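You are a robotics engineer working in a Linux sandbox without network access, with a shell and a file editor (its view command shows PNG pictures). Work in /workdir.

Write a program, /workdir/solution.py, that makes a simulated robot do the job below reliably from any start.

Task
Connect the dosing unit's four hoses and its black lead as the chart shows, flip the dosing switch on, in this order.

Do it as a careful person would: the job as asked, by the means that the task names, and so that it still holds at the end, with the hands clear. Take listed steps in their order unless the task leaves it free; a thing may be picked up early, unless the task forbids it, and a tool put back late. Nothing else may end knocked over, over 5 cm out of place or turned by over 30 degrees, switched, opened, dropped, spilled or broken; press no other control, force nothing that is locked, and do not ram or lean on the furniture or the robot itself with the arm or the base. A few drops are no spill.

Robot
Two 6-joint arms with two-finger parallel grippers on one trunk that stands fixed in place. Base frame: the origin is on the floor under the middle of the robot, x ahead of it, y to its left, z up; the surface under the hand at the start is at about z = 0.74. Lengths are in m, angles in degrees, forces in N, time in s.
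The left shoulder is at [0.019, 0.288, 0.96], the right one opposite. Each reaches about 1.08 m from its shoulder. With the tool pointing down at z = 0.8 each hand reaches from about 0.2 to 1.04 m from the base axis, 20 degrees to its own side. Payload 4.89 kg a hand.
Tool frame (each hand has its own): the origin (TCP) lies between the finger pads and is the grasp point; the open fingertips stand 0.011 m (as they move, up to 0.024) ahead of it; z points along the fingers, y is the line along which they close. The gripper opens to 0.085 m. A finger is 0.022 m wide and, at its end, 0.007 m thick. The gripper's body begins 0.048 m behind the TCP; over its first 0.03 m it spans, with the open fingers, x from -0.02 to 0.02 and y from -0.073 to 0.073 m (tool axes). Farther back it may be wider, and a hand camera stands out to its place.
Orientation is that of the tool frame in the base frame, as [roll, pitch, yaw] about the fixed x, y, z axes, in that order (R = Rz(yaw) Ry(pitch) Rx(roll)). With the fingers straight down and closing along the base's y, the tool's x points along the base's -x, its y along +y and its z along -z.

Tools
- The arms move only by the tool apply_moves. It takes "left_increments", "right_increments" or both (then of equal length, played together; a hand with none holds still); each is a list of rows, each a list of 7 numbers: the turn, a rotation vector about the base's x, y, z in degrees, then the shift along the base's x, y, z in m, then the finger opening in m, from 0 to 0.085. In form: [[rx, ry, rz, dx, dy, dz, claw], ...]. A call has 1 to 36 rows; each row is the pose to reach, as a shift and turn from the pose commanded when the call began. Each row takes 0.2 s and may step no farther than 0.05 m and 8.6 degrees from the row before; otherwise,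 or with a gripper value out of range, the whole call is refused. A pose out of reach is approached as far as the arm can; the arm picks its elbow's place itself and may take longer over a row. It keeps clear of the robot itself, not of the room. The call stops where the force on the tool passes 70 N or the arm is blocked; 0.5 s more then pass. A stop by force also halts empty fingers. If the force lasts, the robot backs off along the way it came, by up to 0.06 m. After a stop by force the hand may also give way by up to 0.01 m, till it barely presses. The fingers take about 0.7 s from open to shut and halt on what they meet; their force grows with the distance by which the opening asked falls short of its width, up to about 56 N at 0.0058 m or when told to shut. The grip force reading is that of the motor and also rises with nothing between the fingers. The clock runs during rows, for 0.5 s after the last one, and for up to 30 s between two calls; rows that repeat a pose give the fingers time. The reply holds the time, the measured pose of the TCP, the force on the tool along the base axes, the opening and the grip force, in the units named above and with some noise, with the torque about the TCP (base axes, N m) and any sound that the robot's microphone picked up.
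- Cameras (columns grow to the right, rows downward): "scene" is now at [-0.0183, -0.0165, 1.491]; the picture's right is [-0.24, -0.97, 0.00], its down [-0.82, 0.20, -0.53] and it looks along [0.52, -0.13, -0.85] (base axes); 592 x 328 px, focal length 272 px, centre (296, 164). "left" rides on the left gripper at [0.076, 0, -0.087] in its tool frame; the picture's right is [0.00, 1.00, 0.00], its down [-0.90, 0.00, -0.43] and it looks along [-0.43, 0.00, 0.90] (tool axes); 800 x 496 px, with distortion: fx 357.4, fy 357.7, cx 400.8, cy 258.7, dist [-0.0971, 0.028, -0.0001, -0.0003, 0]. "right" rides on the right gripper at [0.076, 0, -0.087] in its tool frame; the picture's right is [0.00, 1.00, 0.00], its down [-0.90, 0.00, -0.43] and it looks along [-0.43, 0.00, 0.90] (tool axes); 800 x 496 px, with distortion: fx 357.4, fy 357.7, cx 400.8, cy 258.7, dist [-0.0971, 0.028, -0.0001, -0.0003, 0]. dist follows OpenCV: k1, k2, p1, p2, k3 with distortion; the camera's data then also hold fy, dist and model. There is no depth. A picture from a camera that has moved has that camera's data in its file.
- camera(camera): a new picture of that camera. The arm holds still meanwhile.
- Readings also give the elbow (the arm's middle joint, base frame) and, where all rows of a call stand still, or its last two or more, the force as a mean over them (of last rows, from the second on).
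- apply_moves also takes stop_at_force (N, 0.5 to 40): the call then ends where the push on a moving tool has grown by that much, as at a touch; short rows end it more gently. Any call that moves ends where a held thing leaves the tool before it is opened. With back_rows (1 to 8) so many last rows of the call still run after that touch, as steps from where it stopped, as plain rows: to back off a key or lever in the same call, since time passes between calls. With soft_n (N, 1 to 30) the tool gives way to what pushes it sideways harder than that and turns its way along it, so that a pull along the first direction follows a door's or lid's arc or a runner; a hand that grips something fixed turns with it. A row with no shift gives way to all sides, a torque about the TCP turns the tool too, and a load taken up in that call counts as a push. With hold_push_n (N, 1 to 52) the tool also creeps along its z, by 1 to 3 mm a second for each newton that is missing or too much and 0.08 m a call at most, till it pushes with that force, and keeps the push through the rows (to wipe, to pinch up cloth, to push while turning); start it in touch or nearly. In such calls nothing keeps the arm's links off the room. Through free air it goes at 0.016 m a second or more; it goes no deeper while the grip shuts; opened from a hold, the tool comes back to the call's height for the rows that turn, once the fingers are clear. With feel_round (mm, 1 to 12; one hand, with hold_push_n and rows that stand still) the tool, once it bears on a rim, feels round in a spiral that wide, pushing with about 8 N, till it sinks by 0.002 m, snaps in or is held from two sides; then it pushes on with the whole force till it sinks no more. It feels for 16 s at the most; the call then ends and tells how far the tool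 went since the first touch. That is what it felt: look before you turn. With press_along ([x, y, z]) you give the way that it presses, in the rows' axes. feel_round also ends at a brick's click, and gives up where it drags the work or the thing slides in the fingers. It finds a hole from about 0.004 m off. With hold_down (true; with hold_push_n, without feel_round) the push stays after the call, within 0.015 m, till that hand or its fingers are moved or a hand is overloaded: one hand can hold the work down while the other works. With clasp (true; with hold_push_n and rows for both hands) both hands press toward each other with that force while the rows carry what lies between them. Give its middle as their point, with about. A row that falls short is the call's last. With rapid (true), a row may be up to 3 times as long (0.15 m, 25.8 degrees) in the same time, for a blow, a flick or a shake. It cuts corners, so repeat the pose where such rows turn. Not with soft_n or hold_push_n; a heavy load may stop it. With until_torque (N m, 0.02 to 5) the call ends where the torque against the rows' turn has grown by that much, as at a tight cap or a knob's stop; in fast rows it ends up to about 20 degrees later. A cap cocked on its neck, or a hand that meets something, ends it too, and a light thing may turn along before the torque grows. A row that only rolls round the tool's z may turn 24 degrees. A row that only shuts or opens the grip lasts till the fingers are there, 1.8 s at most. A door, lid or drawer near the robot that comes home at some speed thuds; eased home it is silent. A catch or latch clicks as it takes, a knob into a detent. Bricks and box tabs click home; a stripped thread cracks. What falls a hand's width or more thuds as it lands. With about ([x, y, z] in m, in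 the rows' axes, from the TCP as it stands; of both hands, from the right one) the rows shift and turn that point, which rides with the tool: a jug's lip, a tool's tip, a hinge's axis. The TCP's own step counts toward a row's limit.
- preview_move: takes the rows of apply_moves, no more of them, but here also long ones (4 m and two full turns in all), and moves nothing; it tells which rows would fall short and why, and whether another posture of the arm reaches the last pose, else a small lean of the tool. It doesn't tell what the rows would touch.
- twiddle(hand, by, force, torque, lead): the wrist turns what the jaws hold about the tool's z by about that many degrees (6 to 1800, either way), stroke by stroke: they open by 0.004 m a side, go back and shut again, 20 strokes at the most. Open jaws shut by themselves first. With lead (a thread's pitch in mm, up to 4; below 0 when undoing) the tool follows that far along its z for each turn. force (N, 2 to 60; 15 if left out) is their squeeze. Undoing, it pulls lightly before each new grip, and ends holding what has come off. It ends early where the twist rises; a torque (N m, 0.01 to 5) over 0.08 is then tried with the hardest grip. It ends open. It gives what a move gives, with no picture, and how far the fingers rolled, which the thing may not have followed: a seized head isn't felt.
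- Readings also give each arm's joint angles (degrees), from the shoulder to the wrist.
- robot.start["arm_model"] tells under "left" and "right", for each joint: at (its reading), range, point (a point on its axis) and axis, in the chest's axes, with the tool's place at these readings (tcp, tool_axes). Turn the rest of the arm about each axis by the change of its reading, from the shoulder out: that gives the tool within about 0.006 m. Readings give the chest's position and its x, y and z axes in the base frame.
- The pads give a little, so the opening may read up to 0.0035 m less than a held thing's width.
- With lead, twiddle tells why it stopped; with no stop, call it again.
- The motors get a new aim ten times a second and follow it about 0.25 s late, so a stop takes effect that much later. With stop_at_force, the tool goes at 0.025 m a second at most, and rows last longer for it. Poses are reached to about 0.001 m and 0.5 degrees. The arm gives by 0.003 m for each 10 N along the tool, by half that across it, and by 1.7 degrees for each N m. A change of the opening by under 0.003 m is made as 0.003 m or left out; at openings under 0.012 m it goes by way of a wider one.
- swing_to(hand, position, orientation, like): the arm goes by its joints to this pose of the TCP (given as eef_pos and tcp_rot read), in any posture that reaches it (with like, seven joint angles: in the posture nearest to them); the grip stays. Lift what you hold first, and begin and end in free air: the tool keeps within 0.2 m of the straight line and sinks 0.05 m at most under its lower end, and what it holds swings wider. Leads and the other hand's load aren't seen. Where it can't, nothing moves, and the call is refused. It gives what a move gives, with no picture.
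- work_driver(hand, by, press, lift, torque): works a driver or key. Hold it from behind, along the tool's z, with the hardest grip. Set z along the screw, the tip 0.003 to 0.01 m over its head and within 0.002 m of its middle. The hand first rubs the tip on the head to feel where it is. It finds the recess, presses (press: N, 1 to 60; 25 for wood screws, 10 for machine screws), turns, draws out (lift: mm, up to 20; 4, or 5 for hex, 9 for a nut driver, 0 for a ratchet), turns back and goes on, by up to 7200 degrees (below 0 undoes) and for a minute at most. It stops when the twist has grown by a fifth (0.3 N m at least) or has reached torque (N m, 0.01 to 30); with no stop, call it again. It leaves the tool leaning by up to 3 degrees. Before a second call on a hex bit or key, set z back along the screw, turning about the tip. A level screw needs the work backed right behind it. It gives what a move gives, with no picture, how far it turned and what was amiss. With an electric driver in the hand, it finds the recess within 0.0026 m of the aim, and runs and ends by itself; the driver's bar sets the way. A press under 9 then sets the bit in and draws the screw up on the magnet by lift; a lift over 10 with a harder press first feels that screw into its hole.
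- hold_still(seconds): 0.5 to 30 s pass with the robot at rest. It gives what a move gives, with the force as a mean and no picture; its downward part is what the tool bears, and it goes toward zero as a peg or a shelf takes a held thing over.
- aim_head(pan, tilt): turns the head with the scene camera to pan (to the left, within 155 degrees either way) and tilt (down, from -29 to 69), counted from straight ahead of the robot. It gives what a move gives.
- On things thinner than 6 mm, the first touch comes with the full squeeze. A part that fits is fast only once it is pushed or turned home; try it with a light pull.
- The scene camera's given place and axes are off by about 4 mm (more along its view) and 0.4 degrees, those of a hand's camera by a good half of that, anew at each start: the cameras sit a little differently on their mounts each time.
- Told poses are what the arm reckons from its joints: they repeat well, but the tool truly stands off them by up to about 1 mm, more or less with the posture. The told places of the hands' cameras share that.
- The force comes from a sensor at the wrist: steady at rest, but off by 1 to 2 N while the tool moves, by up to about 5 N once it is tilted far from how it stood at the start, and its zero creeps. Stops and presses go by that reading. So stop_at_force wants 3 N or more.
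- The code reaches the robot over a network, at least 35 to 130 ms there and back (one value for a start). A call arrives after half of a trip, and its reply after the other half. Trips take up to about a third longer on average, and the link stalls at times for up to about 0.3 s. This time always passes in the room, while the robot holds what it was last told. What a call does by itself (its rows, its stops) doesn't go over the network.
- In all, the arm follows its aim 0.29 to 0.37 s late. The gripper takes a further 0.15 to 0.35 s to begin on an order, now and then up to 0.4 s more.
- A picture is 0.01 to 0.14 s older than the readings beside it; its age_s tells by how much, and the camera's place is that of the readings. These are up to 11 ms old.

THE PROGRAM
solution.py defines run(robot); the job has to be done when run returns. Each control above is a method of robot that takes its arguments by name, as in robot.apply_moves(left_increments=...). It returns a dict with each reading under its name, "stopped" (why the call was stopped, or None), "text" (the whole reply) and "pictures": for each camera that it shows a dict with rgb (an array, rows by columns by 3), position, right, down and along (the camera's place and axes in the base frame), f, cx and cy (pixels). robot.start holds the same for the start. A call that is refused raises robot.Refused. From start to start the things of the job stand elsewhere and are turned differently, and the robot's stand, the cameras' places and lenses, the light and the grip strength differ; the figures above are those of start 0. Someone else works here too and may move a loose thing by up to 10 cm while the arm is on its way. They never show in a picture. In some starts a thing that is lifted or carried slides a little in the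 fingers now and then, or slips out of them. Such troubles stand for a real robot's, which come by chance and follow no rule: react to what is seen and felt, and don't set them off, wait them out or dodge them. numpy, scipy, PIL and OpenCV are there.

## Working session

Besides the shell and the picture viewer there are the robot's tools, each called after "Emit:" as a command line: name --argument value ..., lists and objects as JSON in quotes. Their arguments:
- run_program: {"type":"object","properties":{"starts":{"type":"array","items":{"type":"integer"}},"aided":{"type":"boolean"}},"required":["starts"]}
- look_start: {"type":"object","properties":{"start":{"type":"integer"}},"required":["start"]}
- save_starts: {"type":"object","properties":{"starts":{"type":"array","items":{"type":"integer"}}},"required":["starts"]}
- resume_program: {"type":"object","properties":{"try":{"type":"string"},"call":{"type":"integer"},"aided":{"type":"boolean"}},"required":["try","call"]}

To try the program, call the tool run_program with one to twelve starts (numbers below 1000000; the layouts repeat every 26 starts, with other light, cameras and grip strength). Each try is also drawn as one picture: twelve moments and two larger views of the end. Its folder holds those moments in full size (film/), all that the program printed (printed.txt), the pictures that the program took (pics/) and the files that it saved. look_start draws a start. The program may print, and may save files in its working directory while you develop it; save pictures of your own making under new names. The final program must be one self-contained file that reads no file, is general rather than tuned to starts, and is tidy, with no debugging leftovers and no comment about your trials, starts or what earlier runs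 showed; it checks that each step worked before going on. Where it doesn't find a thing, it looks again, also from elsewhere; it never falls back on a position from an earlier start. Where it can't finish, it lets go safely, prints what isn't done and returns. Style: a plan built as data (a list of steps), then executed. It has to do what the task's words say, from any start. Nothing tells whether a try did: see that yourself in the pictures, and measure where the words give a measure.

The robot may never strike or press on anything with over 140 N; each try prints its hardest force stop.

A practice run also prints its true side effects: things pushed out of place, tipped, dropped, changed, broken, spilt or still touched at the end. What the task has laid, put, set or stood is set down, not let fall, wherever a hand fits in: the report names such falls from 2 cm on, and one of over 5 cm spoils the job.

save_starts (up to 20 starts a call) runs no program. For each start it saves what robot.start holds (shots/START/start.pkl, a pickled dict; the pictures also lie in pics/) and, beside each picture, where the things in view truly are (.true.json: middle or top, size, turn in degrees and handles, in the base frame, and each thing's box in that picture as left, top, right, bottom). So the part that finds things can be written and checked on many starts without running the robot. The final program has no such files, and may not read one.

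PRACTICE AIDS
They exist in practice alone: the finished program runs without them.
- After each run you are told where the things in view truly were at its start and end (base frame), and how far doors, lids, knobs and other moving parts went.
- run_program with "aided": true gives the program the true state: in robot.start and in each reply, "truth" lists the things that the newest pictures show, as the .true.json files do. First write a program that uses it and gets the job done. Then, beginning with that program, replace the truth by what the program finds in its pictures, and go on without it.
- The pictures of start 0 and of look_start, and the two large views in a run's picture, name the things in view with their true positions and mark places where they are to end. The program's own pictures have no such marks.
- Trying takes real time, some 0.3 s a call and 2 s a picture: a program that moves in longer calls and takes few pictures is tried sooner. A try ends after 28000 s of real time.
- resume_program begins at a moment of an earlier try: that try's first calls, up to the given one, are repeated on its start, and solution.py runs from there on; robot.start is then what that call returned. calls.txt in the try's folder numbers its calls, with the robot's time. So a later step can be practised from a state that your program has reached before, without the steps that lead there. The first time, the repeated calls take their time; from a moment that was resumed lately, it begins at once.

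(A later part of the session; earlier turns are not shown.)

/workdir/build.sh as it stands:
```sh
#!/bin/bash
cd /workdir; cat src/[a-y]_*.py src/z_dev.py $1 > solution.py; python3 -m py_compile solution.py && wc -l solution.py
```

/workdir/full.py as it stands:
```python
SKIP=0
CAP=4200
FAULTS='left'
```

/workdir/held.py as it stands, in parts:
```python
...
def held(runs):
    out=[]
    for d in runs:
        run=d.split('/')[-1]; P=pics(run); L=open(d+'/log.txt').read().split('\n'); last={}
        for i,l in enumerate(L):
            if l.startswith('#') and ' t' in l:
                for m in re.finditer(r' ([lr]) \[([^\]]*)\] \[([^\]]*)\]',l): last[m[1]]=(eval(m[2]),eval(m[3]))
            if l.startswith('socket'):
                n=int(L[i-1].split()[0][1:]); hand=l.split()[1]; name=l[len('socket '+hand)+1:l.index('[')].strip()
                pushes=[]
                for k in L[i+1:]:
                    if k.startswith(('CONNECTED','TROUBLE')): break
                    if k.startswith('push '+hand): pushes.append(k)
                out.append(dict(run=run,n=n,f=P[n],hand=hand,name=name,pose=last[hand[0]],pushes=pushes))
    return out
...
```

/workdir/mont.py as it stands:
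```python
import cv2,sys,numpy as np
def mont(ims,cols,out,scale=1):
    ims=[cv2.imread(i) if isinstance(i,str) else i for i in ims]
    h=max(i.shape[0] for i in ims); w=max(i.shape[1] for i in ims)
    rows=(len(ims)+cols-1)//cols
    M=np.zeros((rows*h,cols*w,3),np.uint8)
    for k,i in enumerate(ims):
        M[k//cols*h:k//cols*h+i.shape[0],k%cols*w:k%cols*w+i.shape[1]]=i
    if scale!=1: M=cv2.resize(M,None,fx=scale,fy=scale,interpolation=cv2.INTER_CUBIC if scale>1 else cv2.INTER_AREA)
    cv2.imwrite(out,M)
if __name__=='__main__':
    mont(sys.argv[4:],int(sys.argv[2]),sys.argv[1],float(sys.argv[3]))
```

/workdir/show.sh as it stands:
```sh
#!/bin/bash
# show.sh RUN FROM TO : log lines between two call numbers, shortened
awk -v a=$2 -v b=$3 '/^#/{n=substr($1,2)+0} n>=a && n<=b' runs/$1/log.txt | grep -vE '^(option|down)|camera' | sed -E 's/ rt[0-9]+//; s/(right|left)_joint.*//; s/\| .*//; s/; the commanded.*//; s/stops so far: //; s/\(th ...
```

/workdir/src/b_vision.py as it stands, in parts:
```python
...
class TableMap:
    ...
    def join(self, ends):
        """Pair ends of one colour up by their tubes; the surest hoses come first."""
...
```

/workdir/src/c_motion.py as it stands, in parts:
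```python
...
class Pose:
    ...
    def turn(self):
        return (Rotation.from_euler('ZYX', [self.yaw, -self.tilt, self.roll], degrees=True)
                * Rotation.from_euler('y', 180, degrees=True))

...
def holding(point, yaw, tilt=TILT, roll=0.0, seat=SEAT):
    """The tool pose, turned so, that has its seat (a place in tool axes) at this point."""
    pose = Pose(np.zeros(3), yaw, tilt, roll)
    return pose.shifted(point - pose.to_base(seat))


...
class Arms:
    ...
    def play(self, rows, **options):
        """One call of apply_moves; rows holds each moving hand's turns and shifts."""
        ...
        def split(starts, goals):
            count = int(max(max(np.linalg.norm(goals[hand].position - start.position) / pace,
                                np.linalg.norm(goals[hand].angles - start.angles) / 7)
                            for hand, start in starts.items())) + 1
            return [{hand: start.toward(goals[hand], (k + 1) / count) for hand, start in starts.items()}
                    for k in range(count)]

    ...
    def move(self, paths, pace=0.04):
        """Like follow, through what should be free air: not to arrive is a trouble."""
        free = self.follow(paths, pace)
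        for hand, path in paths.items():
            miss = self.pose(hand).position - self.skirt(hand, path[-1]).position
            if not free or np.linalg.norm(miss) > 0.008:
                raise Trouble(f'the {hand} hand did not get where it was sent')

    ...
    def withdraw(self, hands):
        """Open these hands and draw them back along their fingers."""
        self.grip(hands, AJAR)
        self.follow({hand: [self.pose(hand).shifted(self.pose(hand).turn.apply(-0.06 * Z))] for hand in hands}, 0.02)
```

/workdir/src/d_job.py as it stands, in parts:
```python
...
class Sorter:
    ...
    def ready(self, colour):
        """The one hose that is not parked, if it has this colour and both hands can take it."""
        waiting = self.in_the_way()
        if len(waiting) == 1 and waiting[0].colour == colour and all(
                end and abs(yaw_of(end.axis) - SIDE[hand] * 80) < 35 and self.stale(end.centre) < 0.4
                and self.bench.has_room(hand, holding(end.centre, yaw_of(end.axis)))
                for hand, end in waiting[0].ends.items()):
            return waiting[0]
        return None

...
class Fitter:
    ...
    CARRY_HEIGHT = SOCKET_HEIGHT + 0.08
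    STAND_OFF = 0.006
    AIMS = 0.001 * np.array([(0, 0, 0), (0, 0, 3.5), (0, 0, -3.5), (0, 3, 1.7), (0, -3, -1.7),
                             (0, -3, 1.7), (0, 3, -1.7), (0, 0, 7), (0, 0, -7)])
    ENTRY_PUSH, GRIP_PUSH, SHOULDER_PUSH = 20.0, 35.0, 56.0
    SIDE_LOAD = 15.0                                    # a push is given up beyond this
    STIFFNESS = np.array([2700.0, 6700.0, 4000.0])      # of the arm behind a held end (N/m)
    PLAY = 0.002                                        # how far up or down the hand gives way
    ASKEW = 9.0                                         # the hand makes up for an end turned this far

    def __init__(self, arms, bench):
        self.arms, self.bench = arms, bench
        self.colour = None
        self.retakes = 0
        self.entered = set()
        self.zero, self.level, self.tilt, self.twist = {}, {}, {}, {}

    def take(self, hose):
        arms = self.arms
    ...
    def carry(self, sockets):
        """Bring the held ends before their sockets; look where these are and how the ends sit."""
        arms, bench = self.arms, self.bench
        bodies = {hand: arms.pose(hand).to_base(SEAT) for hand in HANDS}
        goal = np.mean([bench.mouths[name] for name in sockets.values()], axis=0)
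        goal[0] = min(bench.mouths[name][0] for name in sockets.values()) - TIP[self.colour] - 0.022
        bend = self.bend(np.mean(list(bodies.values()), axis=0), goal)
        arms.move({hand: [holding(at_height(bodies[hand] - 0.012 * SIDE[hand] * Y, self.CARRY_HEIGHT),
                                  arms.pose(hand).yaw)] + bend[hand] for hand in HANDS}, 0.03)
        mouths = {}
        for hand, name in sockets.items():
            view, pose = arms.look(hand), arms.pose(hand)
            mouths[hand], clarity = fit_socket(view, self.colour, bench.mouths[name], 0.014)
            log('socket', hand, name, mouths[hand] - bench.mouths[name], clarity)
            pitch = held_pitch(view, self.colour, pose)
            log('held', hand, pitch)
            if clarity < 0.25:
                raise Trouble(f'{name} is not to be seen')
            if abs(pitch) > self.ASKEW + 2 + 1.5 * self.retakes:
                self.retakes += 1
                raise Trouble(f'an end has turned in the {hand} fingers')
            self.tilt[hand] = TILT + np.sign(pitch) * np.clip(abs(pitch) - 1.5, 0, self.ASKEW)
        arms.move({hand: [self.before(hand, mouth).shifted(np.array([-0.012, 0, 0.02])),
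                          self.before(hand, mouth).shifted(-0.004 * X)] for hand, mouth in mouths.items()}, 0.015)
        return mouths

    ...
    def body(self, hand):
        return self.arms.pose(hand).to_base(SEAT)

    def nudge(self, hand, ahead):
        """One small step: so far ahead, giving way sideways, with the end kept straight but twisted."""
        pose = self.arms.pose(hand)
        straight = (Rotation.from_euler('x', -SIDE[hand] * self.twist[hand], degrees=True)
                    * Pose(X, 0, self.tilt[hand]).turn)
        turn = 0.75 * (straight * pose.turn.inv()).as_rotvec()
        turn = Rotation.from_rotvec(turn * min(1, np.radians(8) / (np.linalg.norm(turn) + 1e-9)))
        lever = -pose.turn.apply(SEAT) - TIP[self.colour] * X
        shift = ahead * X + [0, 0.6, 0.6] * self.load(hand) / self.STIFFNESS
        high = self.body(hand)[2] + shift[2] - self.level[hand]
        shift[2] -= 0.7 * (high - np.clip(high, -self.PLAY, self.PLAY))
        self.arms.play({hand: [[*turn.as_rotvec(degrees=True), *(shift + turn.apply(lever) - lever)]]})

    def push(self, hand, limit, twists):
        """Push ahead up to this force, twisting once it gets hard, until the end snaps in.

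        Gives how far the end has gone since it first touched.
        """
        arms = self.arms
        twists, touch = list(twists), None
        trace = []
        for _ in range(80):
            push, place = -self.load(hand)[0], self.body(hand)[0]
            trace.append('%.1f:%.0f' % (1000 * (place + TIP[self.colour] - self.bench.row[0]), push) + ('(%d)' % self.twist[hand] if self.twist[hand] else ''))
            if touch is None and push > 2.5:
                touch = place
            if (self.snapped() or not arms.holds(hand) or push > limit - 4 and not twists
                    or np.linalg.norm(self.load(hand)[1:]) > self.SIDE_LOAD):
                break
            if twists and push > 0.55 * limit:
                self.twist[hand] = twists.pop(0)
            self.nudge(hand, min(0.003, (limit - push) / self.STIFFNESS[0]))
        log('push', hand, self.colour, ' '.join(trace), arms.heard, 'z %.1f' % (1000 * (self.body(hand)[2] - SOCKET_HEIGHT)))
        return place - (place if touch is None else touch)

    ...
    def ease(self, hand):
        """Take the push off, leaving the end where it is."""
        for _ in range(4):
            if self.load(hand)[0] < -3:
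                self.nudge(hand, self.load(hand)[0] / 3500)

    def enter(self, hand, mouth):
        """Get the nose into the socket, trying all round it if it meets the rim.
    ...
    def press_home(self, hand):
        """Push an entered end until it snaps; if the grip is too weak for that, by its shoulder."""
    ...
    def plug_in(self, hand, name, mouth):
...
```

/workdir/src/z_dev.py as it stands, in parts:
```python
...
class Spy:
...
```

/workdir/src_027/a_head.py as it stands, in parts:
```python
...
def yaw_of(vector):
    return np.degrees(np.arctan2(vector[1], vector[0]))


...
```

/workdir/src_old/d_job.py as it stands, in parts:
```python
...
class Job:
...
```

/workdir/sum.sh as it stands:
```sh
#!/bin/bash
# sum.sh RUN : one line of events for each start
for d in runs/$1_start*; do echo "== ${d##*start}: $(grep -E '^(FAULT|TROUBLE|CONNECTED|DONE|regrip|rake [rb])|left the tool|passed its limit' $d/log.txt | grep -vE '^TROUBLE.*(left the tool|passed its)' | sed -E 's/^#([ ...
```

```bash
cd /workdir && cat > solution.py <<'EOF'
import re
def show(tag, r):
    t = r['text']
    extra = [l[:90] for l in t.split('\n') if l.startswith(('heard', 'stopped'))]
    th = [(x.get('name'), x.get('middle')) for x in r.get('truth', []) if 'detergent pack' in str(x.get('name'))]
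    print(tag, r['left_eef_pos'], r['left_tcp_rot'], 'F', r['left_force'], r.get('left_mean force'), 'M', r['left_moment'], extra, th)
def run(robot):
    show('start', robot.start)
    for k in range(5):
        show('hold', robot.hold_still(seconds=0.5))
    for k in range(4):
        show('back', robot.apply_moves(left_increments=[[0,0,0,-0.002,0,0,0]]))
        show('hold', robot.hold_still(seconds=0.5))
EOF
```

```text
(no output)
```

Emit:
resume_program --try "029_start73" --call 567 --aided true

```text
start 73: the program ran to its end; ended at 1137 s after 13 calls; force stops 1, the hardest at 70 N; side effects: dose red hose a is still touched; dose red hose b is still touched; picture: runs/031_start73/film.png
truly, at the start (base frame, m): red hose middle [0.468, 0.067, 0.744]; red coupling middle [0.452, 0.3, 0.748], turned 4.0 degrees; red coupling middle [0.482, -0.166, 0.748], turned -177.0 degrees; blue hose middle [0.392, 0.174, 0.744]; blue coupling middle [0.443, 0.401, 0.748], turned 171.0 degrees; blue coupling middle [0.311, -0.044, 0.749], turned -1.0 degrees; red hose middle [0.338, -0.007, 0.748]; red coupling middle [0.32, 0.226, 0.749], turned 3.0 degrees; red coupling middle [0.332, -0.239, 0.748], turned 178.0 degrees; blue hose middle [0.368, -0.068, 0.749]; blue coupling middle [0.274, 0.135, 0.757], turned 40.0 degrees; blue coupling middle [0.364, -0.293, 0.749], turned 167.0 degrees; black lead middle [0.278, -0.07, 0.744]; black plug middle [0.281, 0.172, 0.749], turned 172.0 degrees; black plug middle [0.273, -0.312, 0.748], turned -1.0 degrees; dosing switch middle [0.566, -0.114, 0.857], turned to 0.0 degrees (shut 0.0, open 90.0)
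truly, at the end (base frame, m): red hose middle [0.376, 0.19, 0.77]; red coupling middle [0.489, 0.295, 0.785], turned 90.0 degrees; red coupling middle [0.493, 0.095, 0.785], turned 87.0 degrees; blue hose middle [0.38, 0.091, 0.764]; blue coupling middle [0.494, 0.194, 0.784], turned -84.0 degrees; blue coupling middle [0.493, -0.01, 0.785], turned -90.0 degrees; red hose middle [0.386, -0.081, 0.762]; red coupling middle [0.493, -0.205, 0.784], turned 81.0 degrees; red coupling middle [0.493, 0.047, 0.785], turned 94.0 degrees; blue hose middle [0.378, -0.154, 0.764]; blue coupling middle [0.493, -0.26, 0.785], turned 88.0 degrees; blue coupling middle [0.493, -0.058, 0.785], turned 161.0 degrees; black lead middle [0.327, 0.911, 0.744]; black plug middle [0.331, 1.153, 0.748], turned 180.0 degrees; detergent pack middle [0.561, 0.296, 0.822], turned -90.0 degrees; rinse aid pack middle [0.565, 0.195, 0.822], turned -90.0 degrees
truly, parts that move: dosing switch turns from 0 (shut) to 90 (open) degrees: 0 at the start, 0 to 0 on the way, 0 at the end
start [0.4785, 0.297, 0.8049] [-174.7, 16.6, -178.4] F [-27.2, 0.4, 1.3] None M [-0.07, 0.42, -0.08] [] [('detergent pack', None)]
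hold [0.4798, 0.2972, 0.805] [-174.4, 17.0, -178.4] F [-19.0, 1.2, -10.9] [-30.34, 1.63, 2.37] M [-0.07, 0.59, -0.03] [] [('detergent pack', None)]
hold [0.4814, 0.297, 0.8044] [-174.5, 18.1, -178.3] F [-21.8, 2.0, -0.4] [-23.53, 0.9, -1.53] M [0.01, 0.34, 0.01] ['heard: snap'] [('detergent pack', None)]
hold [0.4815, 0.297, 0.8045] [-174.4, 18.1, -178.3] F [-21.1, 1.6, -4.1] [-22.69, 1.01, -2.16] M [-0.18, -0.72, 0.11] [] [('detergent pack', None)]
hold [0.4816, 0.2971, 0.8044] [-174.4, 18.2, -178.2] F [-17.1, 0.3, -7.1] [-22.12, 0.91, -2.13] M [-0.53, -0.32, -0.21] [] [('detergent pack', None)]
hold [0.4818, 0.2971, 0.8044] [-174.3, 18.3, -178.2] F [-23.1, 1.2, -0.2] [-21.75, 1.13, -2.48] M [0.1, -0.96, -0.02] [] [('detergent pack', None)]
back [0.4819, 0.2971, 0.8045] [-174.5, 18.2, -178.2] F [-13.8, 0.5, -4.5] None M [0.33, -0.64, -0.03] [] [('detergent pack', None)]
hold [0.4823, 0.2973, 0.8042] [-174.6, 18.7, -178.1] F [0.6, 0.2, -1.7] [-12.76, -2.81, -15.44] M [-0.19, -0.01, -0.09] ['stopped (left hand): the force on the tool passed its limit at 70 N (the readings are from'] [('detergent pack', None)]
back [0.4822, 0.2973, 0.8041] [-174.7, 18.9, -178.1] F [5.8, 0.4, -2.1] None M [-0.14, -0.04, -0.06] [] [('detergent pack', None)]
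hold [0.4822, 0.2973, 0.8041] [-174.7, 18.9, -178.1] F [5.6, 0.3, -2.1] [5.8, 0.43, -2.18] M [-0.11, -0.12, -0.04] [] [('detergent pack', None)]
back [0.4799, 0.2969, 0.8042] [-174.7, 18.9, -178.1] F [5.1, 0.8, -1.2] None M [-0.13, -0.07, -0.04] [] [('detergent pack', None)]
hold [0.4799, 0.2969, 0.8042] [-174.7, 18.9, -178.1] F [4.8, 0.7, -1.6] [4.9, 0.73, -1.45] M [-0.12, -0.1, -0.04] [] [('detergent pack', None)]
back [0.4775, 0.297, 0.8042] [-174.7, 18.9, -178.1] F [5.6, 0.8, -1.6] None M [-0.11, -0.14, -0.04] [] [('detergent pack', None)]
hold [0.4775, 0.297, 0.8042] [-174.7, 18.9, -178.1] F [5.2, 1.1, -1.3] [5.17, 0.87, -1.2] M [-0.14, -0.11, -0.05] [] [('detergent pack', None)]
```

```bash
cd /workdir && ls runs | sed 's/_start.*//' | uniq -c | tail -12; ./sum.sh 026 400; ./sum.sh 027 400;  ./sum.sh 028 400; cat > t20.py <<'EOF'
import glob,re,sys
for run in ('026','027','028','029'):
  for d in sorted(glob.glob(f'runs/{run}_start*')):
    try: L=open(d+'/log.txt').read().split('\n')
    except: continue
    for i,l in enumerate(L):
        if l.startswith('held'):
            hand,p=l.split()[1],float(l.split()[2])
            name=L[i-1][len('socket '+hand)+1:L[i-1].index('[')].strip()
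            if abs(p)>4.5:
                out=[]
                for k in L[i+1:]:
                    if k.startswith(('CONNECTED','TROUBLE')): out.append(k[:40]); break
                    if k.startswith('push '+hand): out.append(('S' if 'snap' in k else 'p')+k.split('[')[0].split()[-1])
                    if k.startswith('regrip'): out.append(k)
                print(d[5:],hand[0],name,round(p,1),' '.join(out))
EOF
python3 t20.py | cut -c1-200
```

```text
      1 020
      1 021
      1 022
      1 023
      2 024
      6 025
     12 026
      8 027
     10 028
      8 029
      1 030
      1 031
== 38: 5 OK;DONE 458 839.8 1218 86;
== 39: 2 OK;3 regrip 0.0;
== 40: OK;SLIP#183;T(left hand did not get wh);OK;SLIP#284;T(left hand did not get wh);3 OK;DONE 515 902.0 1344 96;
== 43: rake;5 OK;DONE 472 887.2 1316 98;
== 44: rake;5 OK;DONE 472 843.0 1216 96;
== 49: rake;OK;SLIP#192;T(left hand did not get wh);4 OK;DONE 508 956.3 1377 97;
== 52: 5 OK;DONE 467 853.2 1281 90;
== 53: 5 OK;DONE 463 852.0 1324 88;
== 57: rake;5 OK;DONE 474 835.2 1219 89;
== 59: 3 OK;8 T(rinse aid pack OUT is no);
== 60: rake;3 OK;SLIP#346;T(left hand did not get wh);SLIP#368;T(left hand did not get wh);OK;SLIP#461;T(left hand did not get wh);OK;DONE 546 1050.2 1535 108;
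== 63: 2 T(something is in the way );STOP77#84;T(left hand did not get wh);5 OK;DONE 509 977.5 1436 123;
== 39: F0;T(left hand has lost its e);OK;SLIP#222;T(left hand did not get wh);OK;F2;T(right hand has lost its );OK;F1;T(injected ] | right_elbow);OK;F0;T(left hand has lost its e);OK;DONE 704 1330.7 2030 125;
== 54: rake;F1;T(injected 151.4] | right_);SLIP#157;T(left hand did not get wh);OK;F0;T(left hand has lost its e);regrip 0.0052;regrip 0.0096;OK;8 T(no blue hose is to be se);
== 55: rake;F1;T(injected right_elbow: [0);OK;2 T(an end has turned in the);regrip 0.0088;STOP77#329;STOP72#335;STOP80#341;STOP74#347;STOP76#353;STOP75#359;STOP74#365;STOP74#371;STOP75#377;STOP77#383;STOP76#389;STOP79#395;SLIP#406;3 T(right hand did not get w);SLIP#526;T(left hand did not get wh);T(right hand did not get w);T(an end has turned in the);
== 56: T(black hose is no longer );T(something is in the way );T(left fingers have not go);3 T(something is in the way );rake;F0;T(left hand has lost its e);2 OK;2 T(an end has turned in the);F2;T(right hand has lost its );SLIP#474;T(left hand did not get wh);regrip 0.0097;OK;F1;T(injected 50.1] | right_e);OK;F0;T(left hand has lost its e);STOP102#760;T(left hand did not get wh);2 T(black hose is no long
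== 58: F2;T(right hand has lost its );OK;F1;T(injected 1.5] | right_el);OK;F0;T(left hand has lost its e);2 OK;F2;T(right hand has lost its );OK;DONE 553 1015.1 1576 98;
== 61: rake;6 T(something is in the way );F2;T(right hand has lost its );OK;F1;T(injected ight_elbow: [0.);OK;F0;T(left hand has lost its e);SLIP#428;T(left hand did not get wh);2 OK;F2;T(right hand has lost its );OK;DONE 678 1299.7 1932 161;
== 62: OK;F2;T(right hand has lost its );OK;F1;T(injected  | right_elbow:);OK;F0;T(left hand has lost its e);2 OK;DONE 542 1023.0 1526 109;
== 63: 2 T(something is in the way );F1;T(injected 3, 151.7] | rig);OK;F0;T(left hand has lost its e);2 OK;F2;T(right hand has lost its );2 T(red hose is no longer wh);OK;F1;T(injected ] | right_elbow);OK;DONE 689 1401.4 2067 213;
== 54: rake;F1;T(injected , 149.1] | righ);OK;F0;T(left hand has lost its e);2 OK;F2;T(right hand has lost its );T(something is in the way );SLIP#431;T(left hand did not get wh);T(something is in the way );SLIP#484;T(left hand did not get wh);OK;F1;T(injected , 150.6] | righ);SLIP#647;T(left hand did not get wh);OK;DONE 726 1369.2 2313 135;
== 55: rake;F1;T(injected 1.6] | right_el);OK;F0;T(left hand has lost its e);2 T(blue hose is no longer w);2 OK;F2;T(right hand has lost its );T(something is in the way );OK;F1;T(injected 9.9] | right_el);OK;DONE 729 1430.2 2340 142;
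== 56: 4 T(something is in the way );F0;T(left hand has lost its e);2 OK;F2;T(right hand has lost its );OK;36 T(no red hose is to be see);
== 57: rake;F0;T(left hand has lost its e);2 OK;F2;T(right hand has lost its );OK;36 T(no red hose is to be see);
== 64: F2;T(right hand has lost its );OK;F1;T(injected right_elbow: [0);OK;F0;T(left hand has lost its e);OK;regrip 0.0097;OK;F2;T(right hand has lost its );OK;DONE 613 1125.5 1857 98;
== 65: OK;F2;T(right hand has lost its );SLIP#208;T(left hand did not get wh);OK;F1;T(injected ] | right_elbow);OK;F0;T(left hand has lost its e);2 OK;DONE 592 1072.8 1769 93;
== 66: F2;T(right hand has lost its );OK;F1;T(injected 142.3] | right_);SLIP#237;T(left hand did not get wh);OK;SLIP#325;T(left hand did not get wh);F0;T(left hand has lost its e);OK;regrip 0.0052;OK;F2;T(right hand has lost its );OK;DONE 655 1187.2 1962 102;
== 67: rake;F2;T(right hand has lost its );OK;F1;T(injected 6] | right_elbo);OK;F0;T(left hand has lost its e);2 OK;F2;T(right hand has lost its );OK;DONE 599 1193.9 1907 99;
== 68: OK;F2;T(right hand has lost its );OK;F1;T(injected 148.5] | right_);4 T(left end does not find i);OK;F0;T(left hand has lost its e);STOP70#924;2 OK;DONE 1015 1691.6 3047 110;
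== 69: rake;regrip 0.0048;F1;Traceback (most recent call last):
  File "/workdir/t20.py", line 8, in <module>
    hand,p=l.split()[1],float(l.split()[2])
                        ~~~~~^^^^^^^^^^^^^^
ValueError: could not convert string to float: '[1.4232'
```

```bash
cd /workdir && sed -i "s/for run in ('026','027','028','029'):/for run in ('027','028','029'):/" t20.py && python3 - <<'EOF'
import re
s=open('/workdir/t20.py').read()
s=s.replace("hand,p=l.split()[1],float(l.split()[2])","hand=l.split()[1]\n            try: p=float(l.split()[2])\n            except ValueError: continue")
open('/workdir/t20.py','w').write(s)
EOF
python3 t20.py | cut -c1-160; grep -h "^held" runs/026_start39/log.txt | head -12; grep -n "pitch\|turned" src_027/d_job.py | head
```

```text
027_start39 r rinse aid IN -6.0 p7.4:18 p7.6:19 p7.5:19 p7.3:17 p17.2:21 S21.4:24(14) CONNECTED rinse aid IN
027_start54 r injector WASH -5.0 p7.2:17 S11.4:24(7) CONNECTED injector WASH
027_start55 r injector RINSE -6.8 TROUBLE an end has turned in the right f
027_start55 r injector RINSE -6.5 TROUBLE an end has turned in the left fi
027_start55 l rinse aid OUT -10.1 TROUBLE an end has turned in the left fi
027_start55 r injector RINSE -7.5 p0.3:20 p-0.4:20 p7.4:19 p12.6:34 regrip 0.0088 p-7.9:13 TROUBLE the right hand did not get where
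027_start55 l rinse aid OUT -6.8 regrip 0.0088 TROUBLE the right hand did not get where
027_start55 l rinse aid OUT -18.0 TROUBLE an end has turned in the left fi
027_start56 r rinse aid IN -7.5 TROUBLE an end has turned in the right f
027_start56 r rinse aid IN -7.0 TROUBLE an end has turned in the left fi
027_start56 l rinse aid pack OUT -8.5 TROUBLE an end has turned in the left fi
027_start56 r rinse aid IN -7.5 p-5.6:-0 TROUBLE the right hand has lost its end 
027_start56 l rinse aid pack OUT -8.0 TROUBLE the right hand has lost its end 
027_start56 r rinse aid IN -8.5 p1.4:20 p0.9:20 p7.3:17 p14.3:35 regrip 0.0097 S-10.5:35(14) CONNECTED rinse aid IN
027_start56 l rinse aid pack OUT -6.0 regrip 0.0097 p12.0:17 S16.7:29(21) CONNECTED rinse aid IN
028_start54 r injector WASH -6.2 p7.6:20 S13.0:32(28) TROUBLE injected , 149.1] | right_elbow:
028_start54 l detergent OUT -6.0 TROUBLE injected , 149.1] | right_elbow:
028_start54 r injector WASH -7.1 p7.1:20 S12.8:28(21) CONNECTED injector WASH
028_start54 l detergent OUT -7.6 p9.2:18 S13.5:23(7) CONNECTED injector WASH
028_start55 r detergent IN -5.5 p-5.4:-0 TROUBLE the right hand has lost its end 
028_start55 l detergent pack OUT -7.0 TROUBLE the right hand has lost its end 
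028_start56 r rinse aid IN -6.0 p4.4:19 p4.7:20 p14.0:20 S18.3:31(21) CONNECTED rinse aid IN
028_start57 r injector WASH -6.3 p7.7:18 S12.3:29(14) CONNECTED injector WASH
028_start57 l detergent OUT -8.5 p5.9:20 S9.0:17(7) CONNECTED injector WASH
028_start66 l unit PROBE -7.8 p15.7:20 S26.6:21(28) CONNECTED injector PROBE
028_start68 l detergent pack OUT -4.9 p-3.0:-0 TROUBLE the left hand has lost its end o
028_start68 l detergent pack OUT -6.0 p13.8:19 S18.4:6(7) CONNECTED detergent IN
029_start56 r injector WASH -7.5 p10.7:20 S13.2:19(7) TROUBLE the left hand has lost its end o
029_start56 l detergent OUT -5.2 p11.7:20 S14.5:19(7) CONNECTED injector WASH
029_start56 l unit PROBE 8.2 p24.1:16 S30.1:16 CONNECTED injector PROBE
029_start57 r rinse aid IN -5.0 S9.9:14(-4) CONNECTED rinse aid IN
029_start57 r detergent IN -6.0 p7.5:19 S12.0:28(14) TROUBLE the left hand has lost its end o
029_start57 l detergent pack OUT -8.0 p-6.0:-0 TROUBLE the left hand has lost its end o
029_start57 r detergent IN -6.4 p5.7:21 S11.1:29(21) CONNECTED detergent IN
029_start57 l detergent pack OUT -6.5 p6.3:17 S10.7:23(7) CONNECTED detergent IN
029_start57 l unit PROBE -6.5 p-6.9:19 p-6.2:22 p-4.7:19 p-2.6:18 p32.8:19 p34.8:22 regrip 0.0 p9.8:1 TROUBLE the end for unit PROBE does not 
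029_start70 r rinse aid IN -7.0 p10.1:19 S13.5:18 TROUBLE the left hand has lost its end o
029_start70 l rinse aid pack OUT -5.5 p-4.8:-0 TROUBLE the left hand has lost its end o
029_start70 r rinse aid IN -5.5 p11.2:21 S15.8:25(14) CONNECTED rinse aid IN
029_start70 l rinse aid pack OUT -5.5 p13.4:17 S16.8:17 CONNECTED rinse aid IN
029_start73 r detergent IN -8.5 p9.8:17 S14.7:28(14) TROUBLE the left hand has lost its end o
029_start73 l detergent pack OUT -10.6 p-5.5:-0 TROUBLE the left hand has lost its end o
029_start73 r detergent IN -8.0 p9.6:22 S13.8:23(14) CONNECTED detergent IN
029_start73 l detergent pack OUT -8.0 p12.1:17 S17.9:8(28) CONNECTED detergent IN
029_start73 l unit PROBE 7.9 p22.6:16 S30.2:13 CONNECTED injector PROBE
held right [ 2.8876 -0.1795  0.    ] [-0.0148 -1.1568 -0.    ] 0.48548614978790283
held left [-3.7966  0.0669  0.    ] [-0.0008 -0.312   0.    ] 0.5155240297317505
held right [ 3.2587 -0.8813  0.    ] [-0.0528 -2.3818 -0.0004] 0.45952463150024414
held left [-3.322   0.6064  0.    ] [-0.0069 -1.166  -0.0001] 0.5882360339164734
held right [ 2.7732 -0.0747  0.    ] [-0.0016 -0.3606 -0.    ] 0.5670850276947021
held left [-0.7814  2.1922  0.    ] [-0.4419  7.2034  0.0016] 0.2833159267902374
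340:    ASKEW = 6.0                                         # an end turned more than this is taken anew
382:            log('held', hand, held_pitch(view, self.colour, pose))
385:            if abs(held_pitch(view, self.colour, pose)) > self.ASKEW + 1.5 * self.retakes:
387:                raise Trouble(f'an end has turned in the {hand} fingers')
```

```bash
cd /workdir && grep -E "^(row|socket|pack|held)" runs/029_start73/log.txt | sed -n '1p;28,48p' | cut -c1-200; ./show.sh 029_start73 530 540 250; cat lib.py
```

```text
row [ 0.5043 -0.1136  0.7845] {'left': array([-0.0011, -0.0006,  0.0051]), 'right': array([-0.0022,  0.0038,  0.0021])}
socket left rinse aid pack OUT [0.     0.0002 0.    ] 0.7721564769744873
held left -2.0
pack detergent pack OUT [ 0.0001 -0.0001  0.    ] 0.73305344581604
socket right detergent IN [-0.0004 -0.      0.    ] 0.8227424621582031
held right -8.5
socket left detergent pack OUT [0.0006 0.0003 0.    ] 0.831550121307373
held left -10.6
pack detergent pack OUT [ 0.0001 -0.      0.    ] 0.7344887852668762
socket right detergent IN [-0.0009  0.0001  0.    ] 0.8274214267730713
held right -8.0
socket left detergent pack OUT [0.0006 0.0005 0.    ] 0.8324176073074341
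held left -8.0
socket right injector PROBE [-0.0008 -0.0008  0.    ] 0.9935351014137268
held right 1.0
socket left unit PROBE [ 0.0002 -0.0004  0.    ] 0.9999966621398926
held left 0.2
socket right injector PROBE [-0.0006 -0.0007  0.    ] 0.9939930438995361
held right 1.2307692307692308
socket left unit PROBE [ 0.0008 -0.0006  0.    ] 0.9999940395355225
held left 7.857142857142857
#530 t1080.9 l [0.3114,0.1669,0.7675] [179.9,23.2,-92.1] F[1.4,-0.9,-0.2] w0.0163 r [0.2915,-0.2693,0.7673] [-179.6,23.1,86.8] F[-1.8,1.8,5.6] w0.0163
#531 t1086.0 l [0.4399,0.3374,0.8831] [-179.9,23.1,-180.0] F[0.4,0.0,-0.2] w0.0163 r [0.4398,0.0509,0.8833] [179.6,22.7,179.8] F[1.8,0.2,0.1] w0.0163
socket right detergent IN [-0.0009  0.0001  0.    ] 0.8274214267730713
held right -8.0
socket left detergent pack OUT [0.0006 0.0005 0.    ] 0.8324176073074341
held left -8.0
#534 t1088.8 l [0.4553,0.2949,0.8046] [180.0,16.4,-180.0] F[0.7,0.6,0.2] w0.0163 r [0.4541,0.0953,0.8053] [-179.8,16.5,-179.9] F[1.3,0.9,0.4] w0.0163
#535 t1090.0 r [0.4578,0.0942,0.8039] [-179.8,16.5,-179.9] F[1.1,0.1,0.4] w0.0163
#536 t1091.2 r [0.4578,0.0942,0.8059] [179.7,16.5,180.0] F[0.9,-0.3,-0.3] w0.0163
#537 t1092.4 r [0.4578,0.0943,0.8059] [179.7,16.5,180.0] F[0.8,-0.1,-0.2] w0.0163
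#538 t1093.4 r [0.4611,0.0943,0.8057] [-179.8,16.6,-179.9] F[0.9,-0.1,-0.5] w0.0163
#539 t1094.4 r [0.4641,0.0944,0.8056] [-179.8,16.6,-179.9] F[0.8,0.6,0.6] w0.0163
#540 t1095.4 r [0.4671,0.0949,0.8054] [179.7,16.5,179.5] F[0.8,1.1,0.0] w0.0163
import glob,json,os,sys,time
import numpy as np, cv2
np.set_printoptions(precision=4,suppress=True,linewidth=200)
exec(''.join(open(f).read() for f in sorted(glob.glob('/workdir/src/[a-y]_*.py'))))
from geo import load
from mont import mont
def V(f):
    p=load(f); v=View(p); v.bgr=p['rgb'][:,:,::-1].copy(); return v
def draw_end(im,v,e,col=(0,255,0),k=1):
    a,b,c=v.project(np.array([e.centre-COLLAR_END*e.axis,e.centre+TIP[e.colour]*e.axis,e.centre]))*k+(k-1)/2
    cv2.line(im,tuple(np.int32(a*16)),tuple(np.int32(b*16)),col,1,cv2.LINE_AA,4); cv2.circle(im,tuple(np.int32(b*16)),32,col,-1,cv2.LINE_AA,4)
    cv2.putText(im,'%.2f'%e.clarity,(int(c[0])-12,int(c[1])-10),0,0.4,(0,255,255),1)
def draw_hose(im,v,h,col):
    cv2.polylines(im,[np.int32(v.project(h.path))],False,col,1,cv2.LINE_AA)
    for e in h.ends: draw_end(im,v,e,col)
def log(*a): print(*a)
```

```bash
cd /workdir && cp -r src src_029 && python3 - <<'EOF'
p='src/d_job.py'; s=open(p).read()
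def rep(a,b):
    global s
    assert s.count(a)==1,(a,s.count(a)); s=s.replace(a,b)
rep("abs(yaw_of(end.axis) - SIDE[hand] * 80) < 35","abs(yaw_of(end.axis) - SIDE[hand] * 70) < 55")
rep("""    ASKEW = 9.0                                         # the hand makes up for an end turned this far
""","""    ASKEW = 9.0                                         # the hand makes up for an end turned this far
    PACK_TILT = 21.5                                    # with less, the gripper's body meets a pack
""")
rep("""            self.tilt[hand] = TILT + np.sign(pitch) * np.clip(abs(pitch) - 1.5, 0, self.ASKEW)
""","""            level = TILT + np.sign(pitch) * np.clip(abs(pitch) - 1.5, 0, self.ASKEW)
            self.tilt[hand] = max(level, self.PACK_TILT) if name in PACKS else level
            mouths[hand][2] -= TIP[self.colour] * np.radians(self.tilt[hand] - level)
""")
rep("""        self.arms.play({hand: [[*turn.as_rotvec(degrees=True), *(shift + turn.apply(lever) - lever)]]})
""","""        return self.arms.play({hand: [[*turn.as_rotvec(degrees=True), *(shift + turn.apply(lever) - lever)]]})
""")
rep("""            self.nudge(hand, min(0.003, (limit - push) / self.STIFFNESS[0]))
""","""            if not self.nudge(hand, min(0.003, (limit - push) / self.STIFFNESS[0])):
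                break
""")
open(p,'w').write(s)
EOF
cat > exp73.py <<'EOF'
SKIP=0
CAP=4200
FAULTS=False
VARIANT='V2'
def run(robot):
    robot = Spy(robot)
    robot.start = dict(robot.start, arm_model={h: {'point': [[0.06, SIDE[h]*0.42, 0.9]]} for h in HANDS})
    job = Job(robot); arms, bench, fitter = job.arms, job.bench, job.fitter
    arms.opening = {h: 0.0 for h in HANDS}
    bench.row = np.array([0.5043, -0.1136, 0.7845])
    bench.mouths = {name: bench.row + left * Y for name, (_, left) in SOCKETS.items()}
    fitter.colour = 'red'
    mouth = np.array([0.5050, 0.2951, 0.7845])
    level = 16.5
    if VARIANT == 'V2':
        fitter.tilt['left'] = 21.5
        mouth[2] -= TIP['red'] * np.radians(21.5 - level)
        fitter.plug_in('left', 'detergent pack OUT', mouth)
    else:
        fitter.tilt['left'] = level
        fitter.enter('left', mouth)
        fitter.ease('left')
        fitter.tilt['left'] = 22.0
        arms.move({'left': [holding(fitter.body('left'), 0, 22.0)]})
        fitter.press_home('left'); fitter.ease('left')
    arms.withdraw(HANDS)
    print(open('log.txt').read()[-3500:])
EOF
./build.sh exp73.py
```

```text
1506 solution.py
```

Emit:
resume_program --try "029_start73" --call 552

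```text
start 73: the program ran to its end; ended at 1154 s after 41 calls; force stops 0; side effects: none; picture: runs/032_start73/film.png
truly, at the start (base frame, m): red hose middle [0.468, 0.067, 0.744]; red coupling middle [0.452, 0.3, 0.748], turned 4.0 degrees; red coupling middle [0.482, -0.166, 0.748], turned -177.0 degrees; blue hose middle [0.392, 0.174, 0.744]; blue coupling middle [0.443, 0.401, 0.748], turned 171.0 degrees; blue coupling middle [0.311, -0.044, 0.749], turned -1.0 degrees; red hose middle [0.338, -0.007, 0.748]; red coupling middle [0.32, 0.226, 0.749], turned 3.0 degrees; red coupling middle [0.332, -0.239, 0.748], turned 178.0 degrees; blue hose middle [0.368, -0.068, 0.749]; blue coupling middle [0.274, 0.135, 0.757], turned 40.0 degrees; blue coupling middle [0.364, -0.293, 0.749], turned 167.0 degrees; black lead middle [0.278, -0.07, 0.744]; black plug middle [0.281, 0.172, 0.749], turned 172.0 degrees; black plug middle [0.273, -0.312, 0.748], turned -1.0 degrees; dosing switch middle [0.566, -0.114, 0.857], turned to 0.0 degrees (shut 0.0, open 90.0)
truly, at the end (base frame, m): red hose middle [0.379, 0.192, 0.77]; red coupling middle [0.494, 0.296, 0.785], turned 91.0 degrees; red coupling middle [0.493, 0.095, 0.785], turned 88.0 degrees; blue hose middle [0.38, 0.091, 0.764]; blue coupling middle [0.494, 0.194, 0.784], turned -84.0 degrees; blue coupling middle [0.493, -0.01, 0.785], turned -90.0 degrees; red hose middle [0.386, -0.081, 0.762]; red coupling middle [0.493, -0.205, 0.784], turned 81.0 degrees; red coupling middle [0.493, 0.047, 0.785], turned 94.0 degrees; blue hose middle [0.378, -0.154, 0.764]; blue coupling middle [0.493, -0.26, 0.785], turned 88.0 degrees; blue coupling middle [0.493, -0.058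, 0.785], turned 161.0 degrees; black lead middle [0.327, 0.911, 0.744]; black plug middle [0.331, 1.153, 0.748], turned 180.0 degrees; black plug middle [0.323, 0.67, 0.749], turned -1.0 degrees; dosing switch middle [0.566, -0.114, 0.857], turned to 0.0 degrees (shut 0.0, open 90.0)
truly, parts that move: dosing switch turns from 0 (shut) to 90 (open) degrees: 0 at the start, 0 to 0 on the way, 0 at the end
, -0.1] w0.0163
#20 t1128.3 rt43 l [0.4781, 0.2999, 0.8007] [-162.3, 20.1, -173.4] F[-31.2, 1.3, 0.7] w0.0163
#21 t1129.3 rt45 l [0.4789, 0.2977, 0.8012] [-169.9, 20.9, -175.8] F[-32.1, 0.3, 1.3] w0.0166
#22 t1130.3 rt48 l [0.4794, 0.296, 0.8013] [-177.8, 21.6, -179.6] F[-30.7, 2.2, 1.0] w0.0166
push left red 11.9:16 12.1:26 12.3:33(7) 12.6:34(14) 13.5:33(21) 14.1:36(28) 14.4:33(21) 14.9:32(14) 15.8:33(7) 16.4:31 [] z -2.5
#23 t1131.3 rt50 l [0.4792, 0.2956, 0.8012] [-179.5, 22.4, 179.8] F[-6.3, -2.5, -6.1] w0.0166
#24 t1132.3 rt54 l [0.4792, 0.2954, 0.8011] [179.7, 22.3, 179.8] F[-2.2, 0.3, -4.9] w0.0166
#25 t1134.1 rt56 l [0.4792, 0.2953, 0.8012] [179.7, 22.3, 179.8] F[0.2, 0.7, -0.3] w0.0301
#26 t1135.7 rt58 l [0.4529, 0.2959, 0.8005] [179.6, 23.3, 179.8] F[1.1, 0.4, -0.1] w0.0301
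#27 t1136.9 rt59 l [0.4507, 0.2958, 0.7984] [-179.8, 23.3, -180.0] F[0.9, 0.5, -0.1] w0.0301
#28 t1138.1 rt60 l [0.4508, 0.2957, 0.7985] [-179.8, 23.3, -180.0] F[1.1, 0.8, 0.2] w0.0301
#29 t1139.7 rt62 l [0.4507, 0.2958, 0.7984] [-179.8, 23.3, -179.9] F[0.7, 0.8, -0.2] w0.0093
regrip 0.0093
#30 t1140.7 rt64 l [0.4508, 0.2958, 0.7985] [-179.8, 23.1, -179.9] F[-8.5, 1.2, 1.0] w0.0093
#31 t1141.7 rt65 l [0.451, 0.2957, 0.7986] [-179.9, 22.4, -179.9] F[-17.1, 1.0, 2.8] w0.0093
#32 t1142.7 rt67 l [0.4511, 0.2955, 0.7984] [179.7, 22.3, 180.0] F[-25.2, 1.8, 4.3] w0.0093
#33 t1143.7 rt69 l [0.4511, 0.2957, 0.7984] [-180.0, 22.3, 179.6] F[-33.6, 2.2, 6.1] w0.0093
#34 t1144.7 rt71 l [0.4522, 0.2968, 0.7983] [-174.6, 22.4, -177.8] F[-37.8, 2.1, 2.9] w0.0096
#35 t1145.7 rt73 l [0.4555, 0.2985, 0.7975] [-166.9, 22.2, -175.1] F[-39.7, 0.6, 1.8] w0.0096
#36 t1146.6 rt75 l [0.4559, 0.2996, 0.7968] [-159.9, 21.4, -172.4] F[-44.8, -0.3, 0.5] w0.0096
#37 t1147.6 rt78 l [0.4599, 0.3013, 0.7968] [-152.3, 20.4, -169.4] F[-45.3, -0.5, 2.2] w0.0093 heard: snap
push left red -11.8:-0 -11.7:9 -11.8:18 -11.7:26 -11.7:34 -10.5:38(7) -7.2:40(14) -6.8:45(21) -2.7:46(28) ['heard: snap'] z -4.8
#38 t1148.6 rt81 l [0.4596, 0.302, 0.7962] [-150.3, 21.9, -168.3] F[-4.4, -3.5, 0.1] w0.0093
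#39 t1149.6 rt83 l [0.4596, 0.3023, 0.797] [-149.9, 20.8, -168.6] F[-1.4, -2.5, -0.3] w0.0093
#40 t1151.8 rt86 l [0.4596, 0.3023, 0.797] [-149.9, 20.7, -168.6] F[-0.4, 1.7, -0.2] w0.0301 r [0.4788, 0.0905, 0.8038] [165.4, 16.6, 175.7] F[2.2, -0.1, -0.5] w0.0301
#41 t1153.6 rt87 l [0.4441, 0.3302, 0.8475] [-149.8, 21.2, -168.0] F[0.2, 1.8, -0.4] w0.0301 r [0.4623, 0.0761, 0.8606] [165.4, 16.6, 175.7] F[2.3, 0.2, -0.4] w0.0301
```

```bash
cd /workdir && sed -i "s/VARIANT='V2'/VARIANT='V1'/; s/print(open('log.txt').read()\[-3500:\])/print(''.join(l[:130] + '\\\\n' if l[0]=='#' else l for l in open('log.txt') if l[0]!='#' or int(l.split()[0][1:])>11).replace('\\\\n\\\\n','\\\\n'))/" exp73.py && tail -2 exp73.py && ./build.sh exp73.py
```

```text
    arms.withdraw(HANDS)
    print(''.join(l[:130] + '\n' if l[0]=='#' else l for l in open('log.txt') if l[0]!='#' or int(l.split()[0][1:])>11).replace('\n\n','\n'))
1506 solution.py
```

Emit:
resume_program --try "029_start73" --call 552

```text
start 73: the program ran to its end; ended at 1143 s after 32 calls; force stops 0; side effects: none; picture: runs/033_start73/film.png
truly, at the start (base frame, m): red hose middle [0.468, 0.067, 0.744]; red coupling middle [0.452, 0.3, 0.748], turned 4.0 degrees; red coupling middle [0.482, -0.166, 0.748], turned -177.0 degrees; blue hose middle [0.392, 0.174, 0.744]; blue coupling middle [0.443, 0.401, 0.748], turned 171.0 degrees; blue coupling middle [0.311, -0.044, 0.749], turned -1.0 degrees; red hose middle [0.338, -0.007, 0.748]; red coupling middle [0.32, 0.226, 0.749], turned 3.0 degrees; red coupling middle [0.332, -0.239, 0.748], turned 178.0 degrees; blue hose middle [0.368, -0.068, 0.749]; blue coupling middle [0.274, 0.135, 0.757], turned 40.0 degrees; blue coupling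 middle [0.364, -0.293, 0.749], turned 167.0 degrees; black lead middle [0.278, -0.07, 0.744]; black plug middle [0.281, 0.172, 0.749], turned 172.0 degrees; black plug middle [0.273, -0.312, 0.748], turned -1.0 degrees; dosing switch middle [0.566, -0.114, 0.857], turned to 0.0 degrees (shut 0.0, open 90.0)
truly, at the end (base frame, m): red hose middle [0.379, 0.191, 0.769]; red coupling middle [0.494, 0.295, 0.784], turned 97.0 degrees; red coupling middle [0.493, 0.095, 0.785], turned 87.0 degrees; blue hose middle [0.38, 0.091, 0.764]; blue coupling middle [0.494, 0.194, 0.784], turned -84.0 degrees; blue coupling middle [0.493, -0.01, 0.785], turned -90.0 degrees; red hose middle [0.386, -0.081, 0.762]; red coupling middle [0.493, -0.205, 0.784], turned 81.0 degrees; red coupling middle [0.493, 0.047, 0.785], turned 94.0 degrees; blue hose middle [0.378, -0.154, 0.764]; blue coupling middle [0.493, -0.26, 0.785], turned 88.0 degrees; blue coupling middle [0.493, -0.058, 0.785], turned 161.0 degrees; dosing switch middle [0.566, -0.114, 0.857], turned to 0.0 degrees (shut 0.0, open 90.0); detergent pack middle [0.565, 0.295, 0.822], turned -90.0 degrees; rinse aid pack middle [0.565, 0.195, 0.822], turned -90.0 degrees
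truly, parts that move: dosing switch turns from 0 (shut) to 90 (open) degrees: 0 at the start, 0 to 0 on the way, 0 at the end
#12 t1120.3 rt24 l [0.4772, 0.2931, 0.8045] [173.1, 16.0, 178.1] F[-19.0, 1.7, 0.9] w0.0163
#13 t1121.2 rt26 l [0.4772, 0.2936, 0.8043] [174.5, 16.4, 178.5] F[-19.7, 0.9, 0.3] w0.0163
#14 t1122.2 rt27 l [0.4771, 0.2949, 0.8044] [178.9, 16.5, 179.7] F[-18.6, -0.7, 1.4] w0.0163
push left red -5.2:-0 -2.0:0 0.4:0 3.9:0 5.2:5 6.1:11 8.0:14 11.1:9(-4) 11.7:16(-4) 12.3:19(-8) 12.4:20(-4) 12.3:19 [] z -0.5
#15 t1123.2 rt29 l [0.4769, 0.2952, 0.8041] [179.9, 17.1, -180.0] F[-3.5, 1.3, -2.9] w0.0163
#16 t1124.2 rt30 l [0.477, 0.2952, 0.8042] [179.9, 16.9, 180.0] F[-0.4, 0.5, -3.3] w0.0163
#17 t1125.4 rt33 l [0.4752, 0.2952, 0.8018] [179.8, 21.6, 180.0] F[-0.7, 0.0, -7.6] w0.0163
#18 t1126.4 rt34 l [0.4752, 0.2953, 0.8017] [-179.8, 21.8, -179.9] F[-10.4, -0.6, -6.1] w0.0163
#19 t1127.4 rt36 l [0.4752, 0.2953, 0.8017] [-179.7, 21.8, -179.9] F[-19.9, 0.0, -1.7] w0.0163
#20 t1128.4 rt38 l [0.4757, 0.2967, 0.8016] [-175.2, 21.3, -178.4] F[-27.8, 2.2, 1.0] w0.0163
#21 t1129.4 rt40 l [0.4759, 0.2989, 0.8015] [-167.1, 21.1, -175.5] F[-35.3, 1.1, 4.2] w0.0163
#22 t1130.4 rt42 l [0.4762, 0.3005, 0.8005] [-159.9, 21.1, -172.3] F[-34.5, 0.2, 1.2] w0.0163
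#23 t1131.4 rt44 l [0.4767, 0.3026, 0.8] [-152.5, 19.5, -170.2] F[-33.1, 0.8, -0.2] w0.0163
#24 t1132.4 rt46 l [0.4768, 0.3017, 0.8004] [-155.8, 20.2, -170.8] F[-32.5, 1.0, 0.1] w0.0163
#25 t1133.4 rt48 l [0.4773, 0.3, 0.8012] [-162.5, 20.6, -173.7] F[-34.4, 1.6, 1.4] w0.0163
#26 t1134.4 rt50 l [0.4779, 0.298, 0.8018] [-170.1, 22.0, -176.2] F[-29.0, 3.3, 1.2] w0.0163
#27 t1135.4 rt52 l [0.4799, 0.2961, 0.8026] [-177.8, 21.8, -179.2] F[-29.9, 2.1, 0.3] w0.0163
#28 t1136.3 rt55 l [0.4809, 0.2957, 0.8023] [-179.4, 22.0, 180.0] F[-32.3, -0.3, 0.2] w0.0163 heard: snap
push left red 12.2:1 12.2:11 12.2:20 12.6:28(7) 12.9:36(14) 13.4:35(21) 13.7:34(28) 13.9:33(21) 14.2:35(14) 15.1:29(7) 16.9:30 18.0:33 ['heard: snap'] z -1.4
#29 t1137.3 rt57 l [0.4807, 0.2957, 0.8022] [-179.9, 23.2, 179.7] F[-5.0, -0.9, -4.0] w0.0163
#30 t1138.4 rt59 l [0.4808, 0.2955, 0.8023] [-180.0, 22.8, -180.0] F[-0.6, 0.1, -4.4] w0.0163
#31 t1140.7 rt62 l [0.4811, 0.2955, 0.8034] [180.0, 22.7, 180.0] F[0.2, 0.9, -0.8] w0.0301 r [0.4788, 0.0905, 0.8038] [165.4, 16.6
#32 t1142.5 rt63 l [0.4572, 0.295, 0.8584] [180.0, 22.7, 180.0] F[0.7, 0.5, -0.6] w0.0301 r [0.4626, 0.076, 0.8607] [165.2, 16.7,
```

```bash
cd /workdir && printf 'SKIP=0\nCAP=4200\nFAULTS=False\n' > full.py && ./build.sh full.py
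```

```text
1482 solution.py
```

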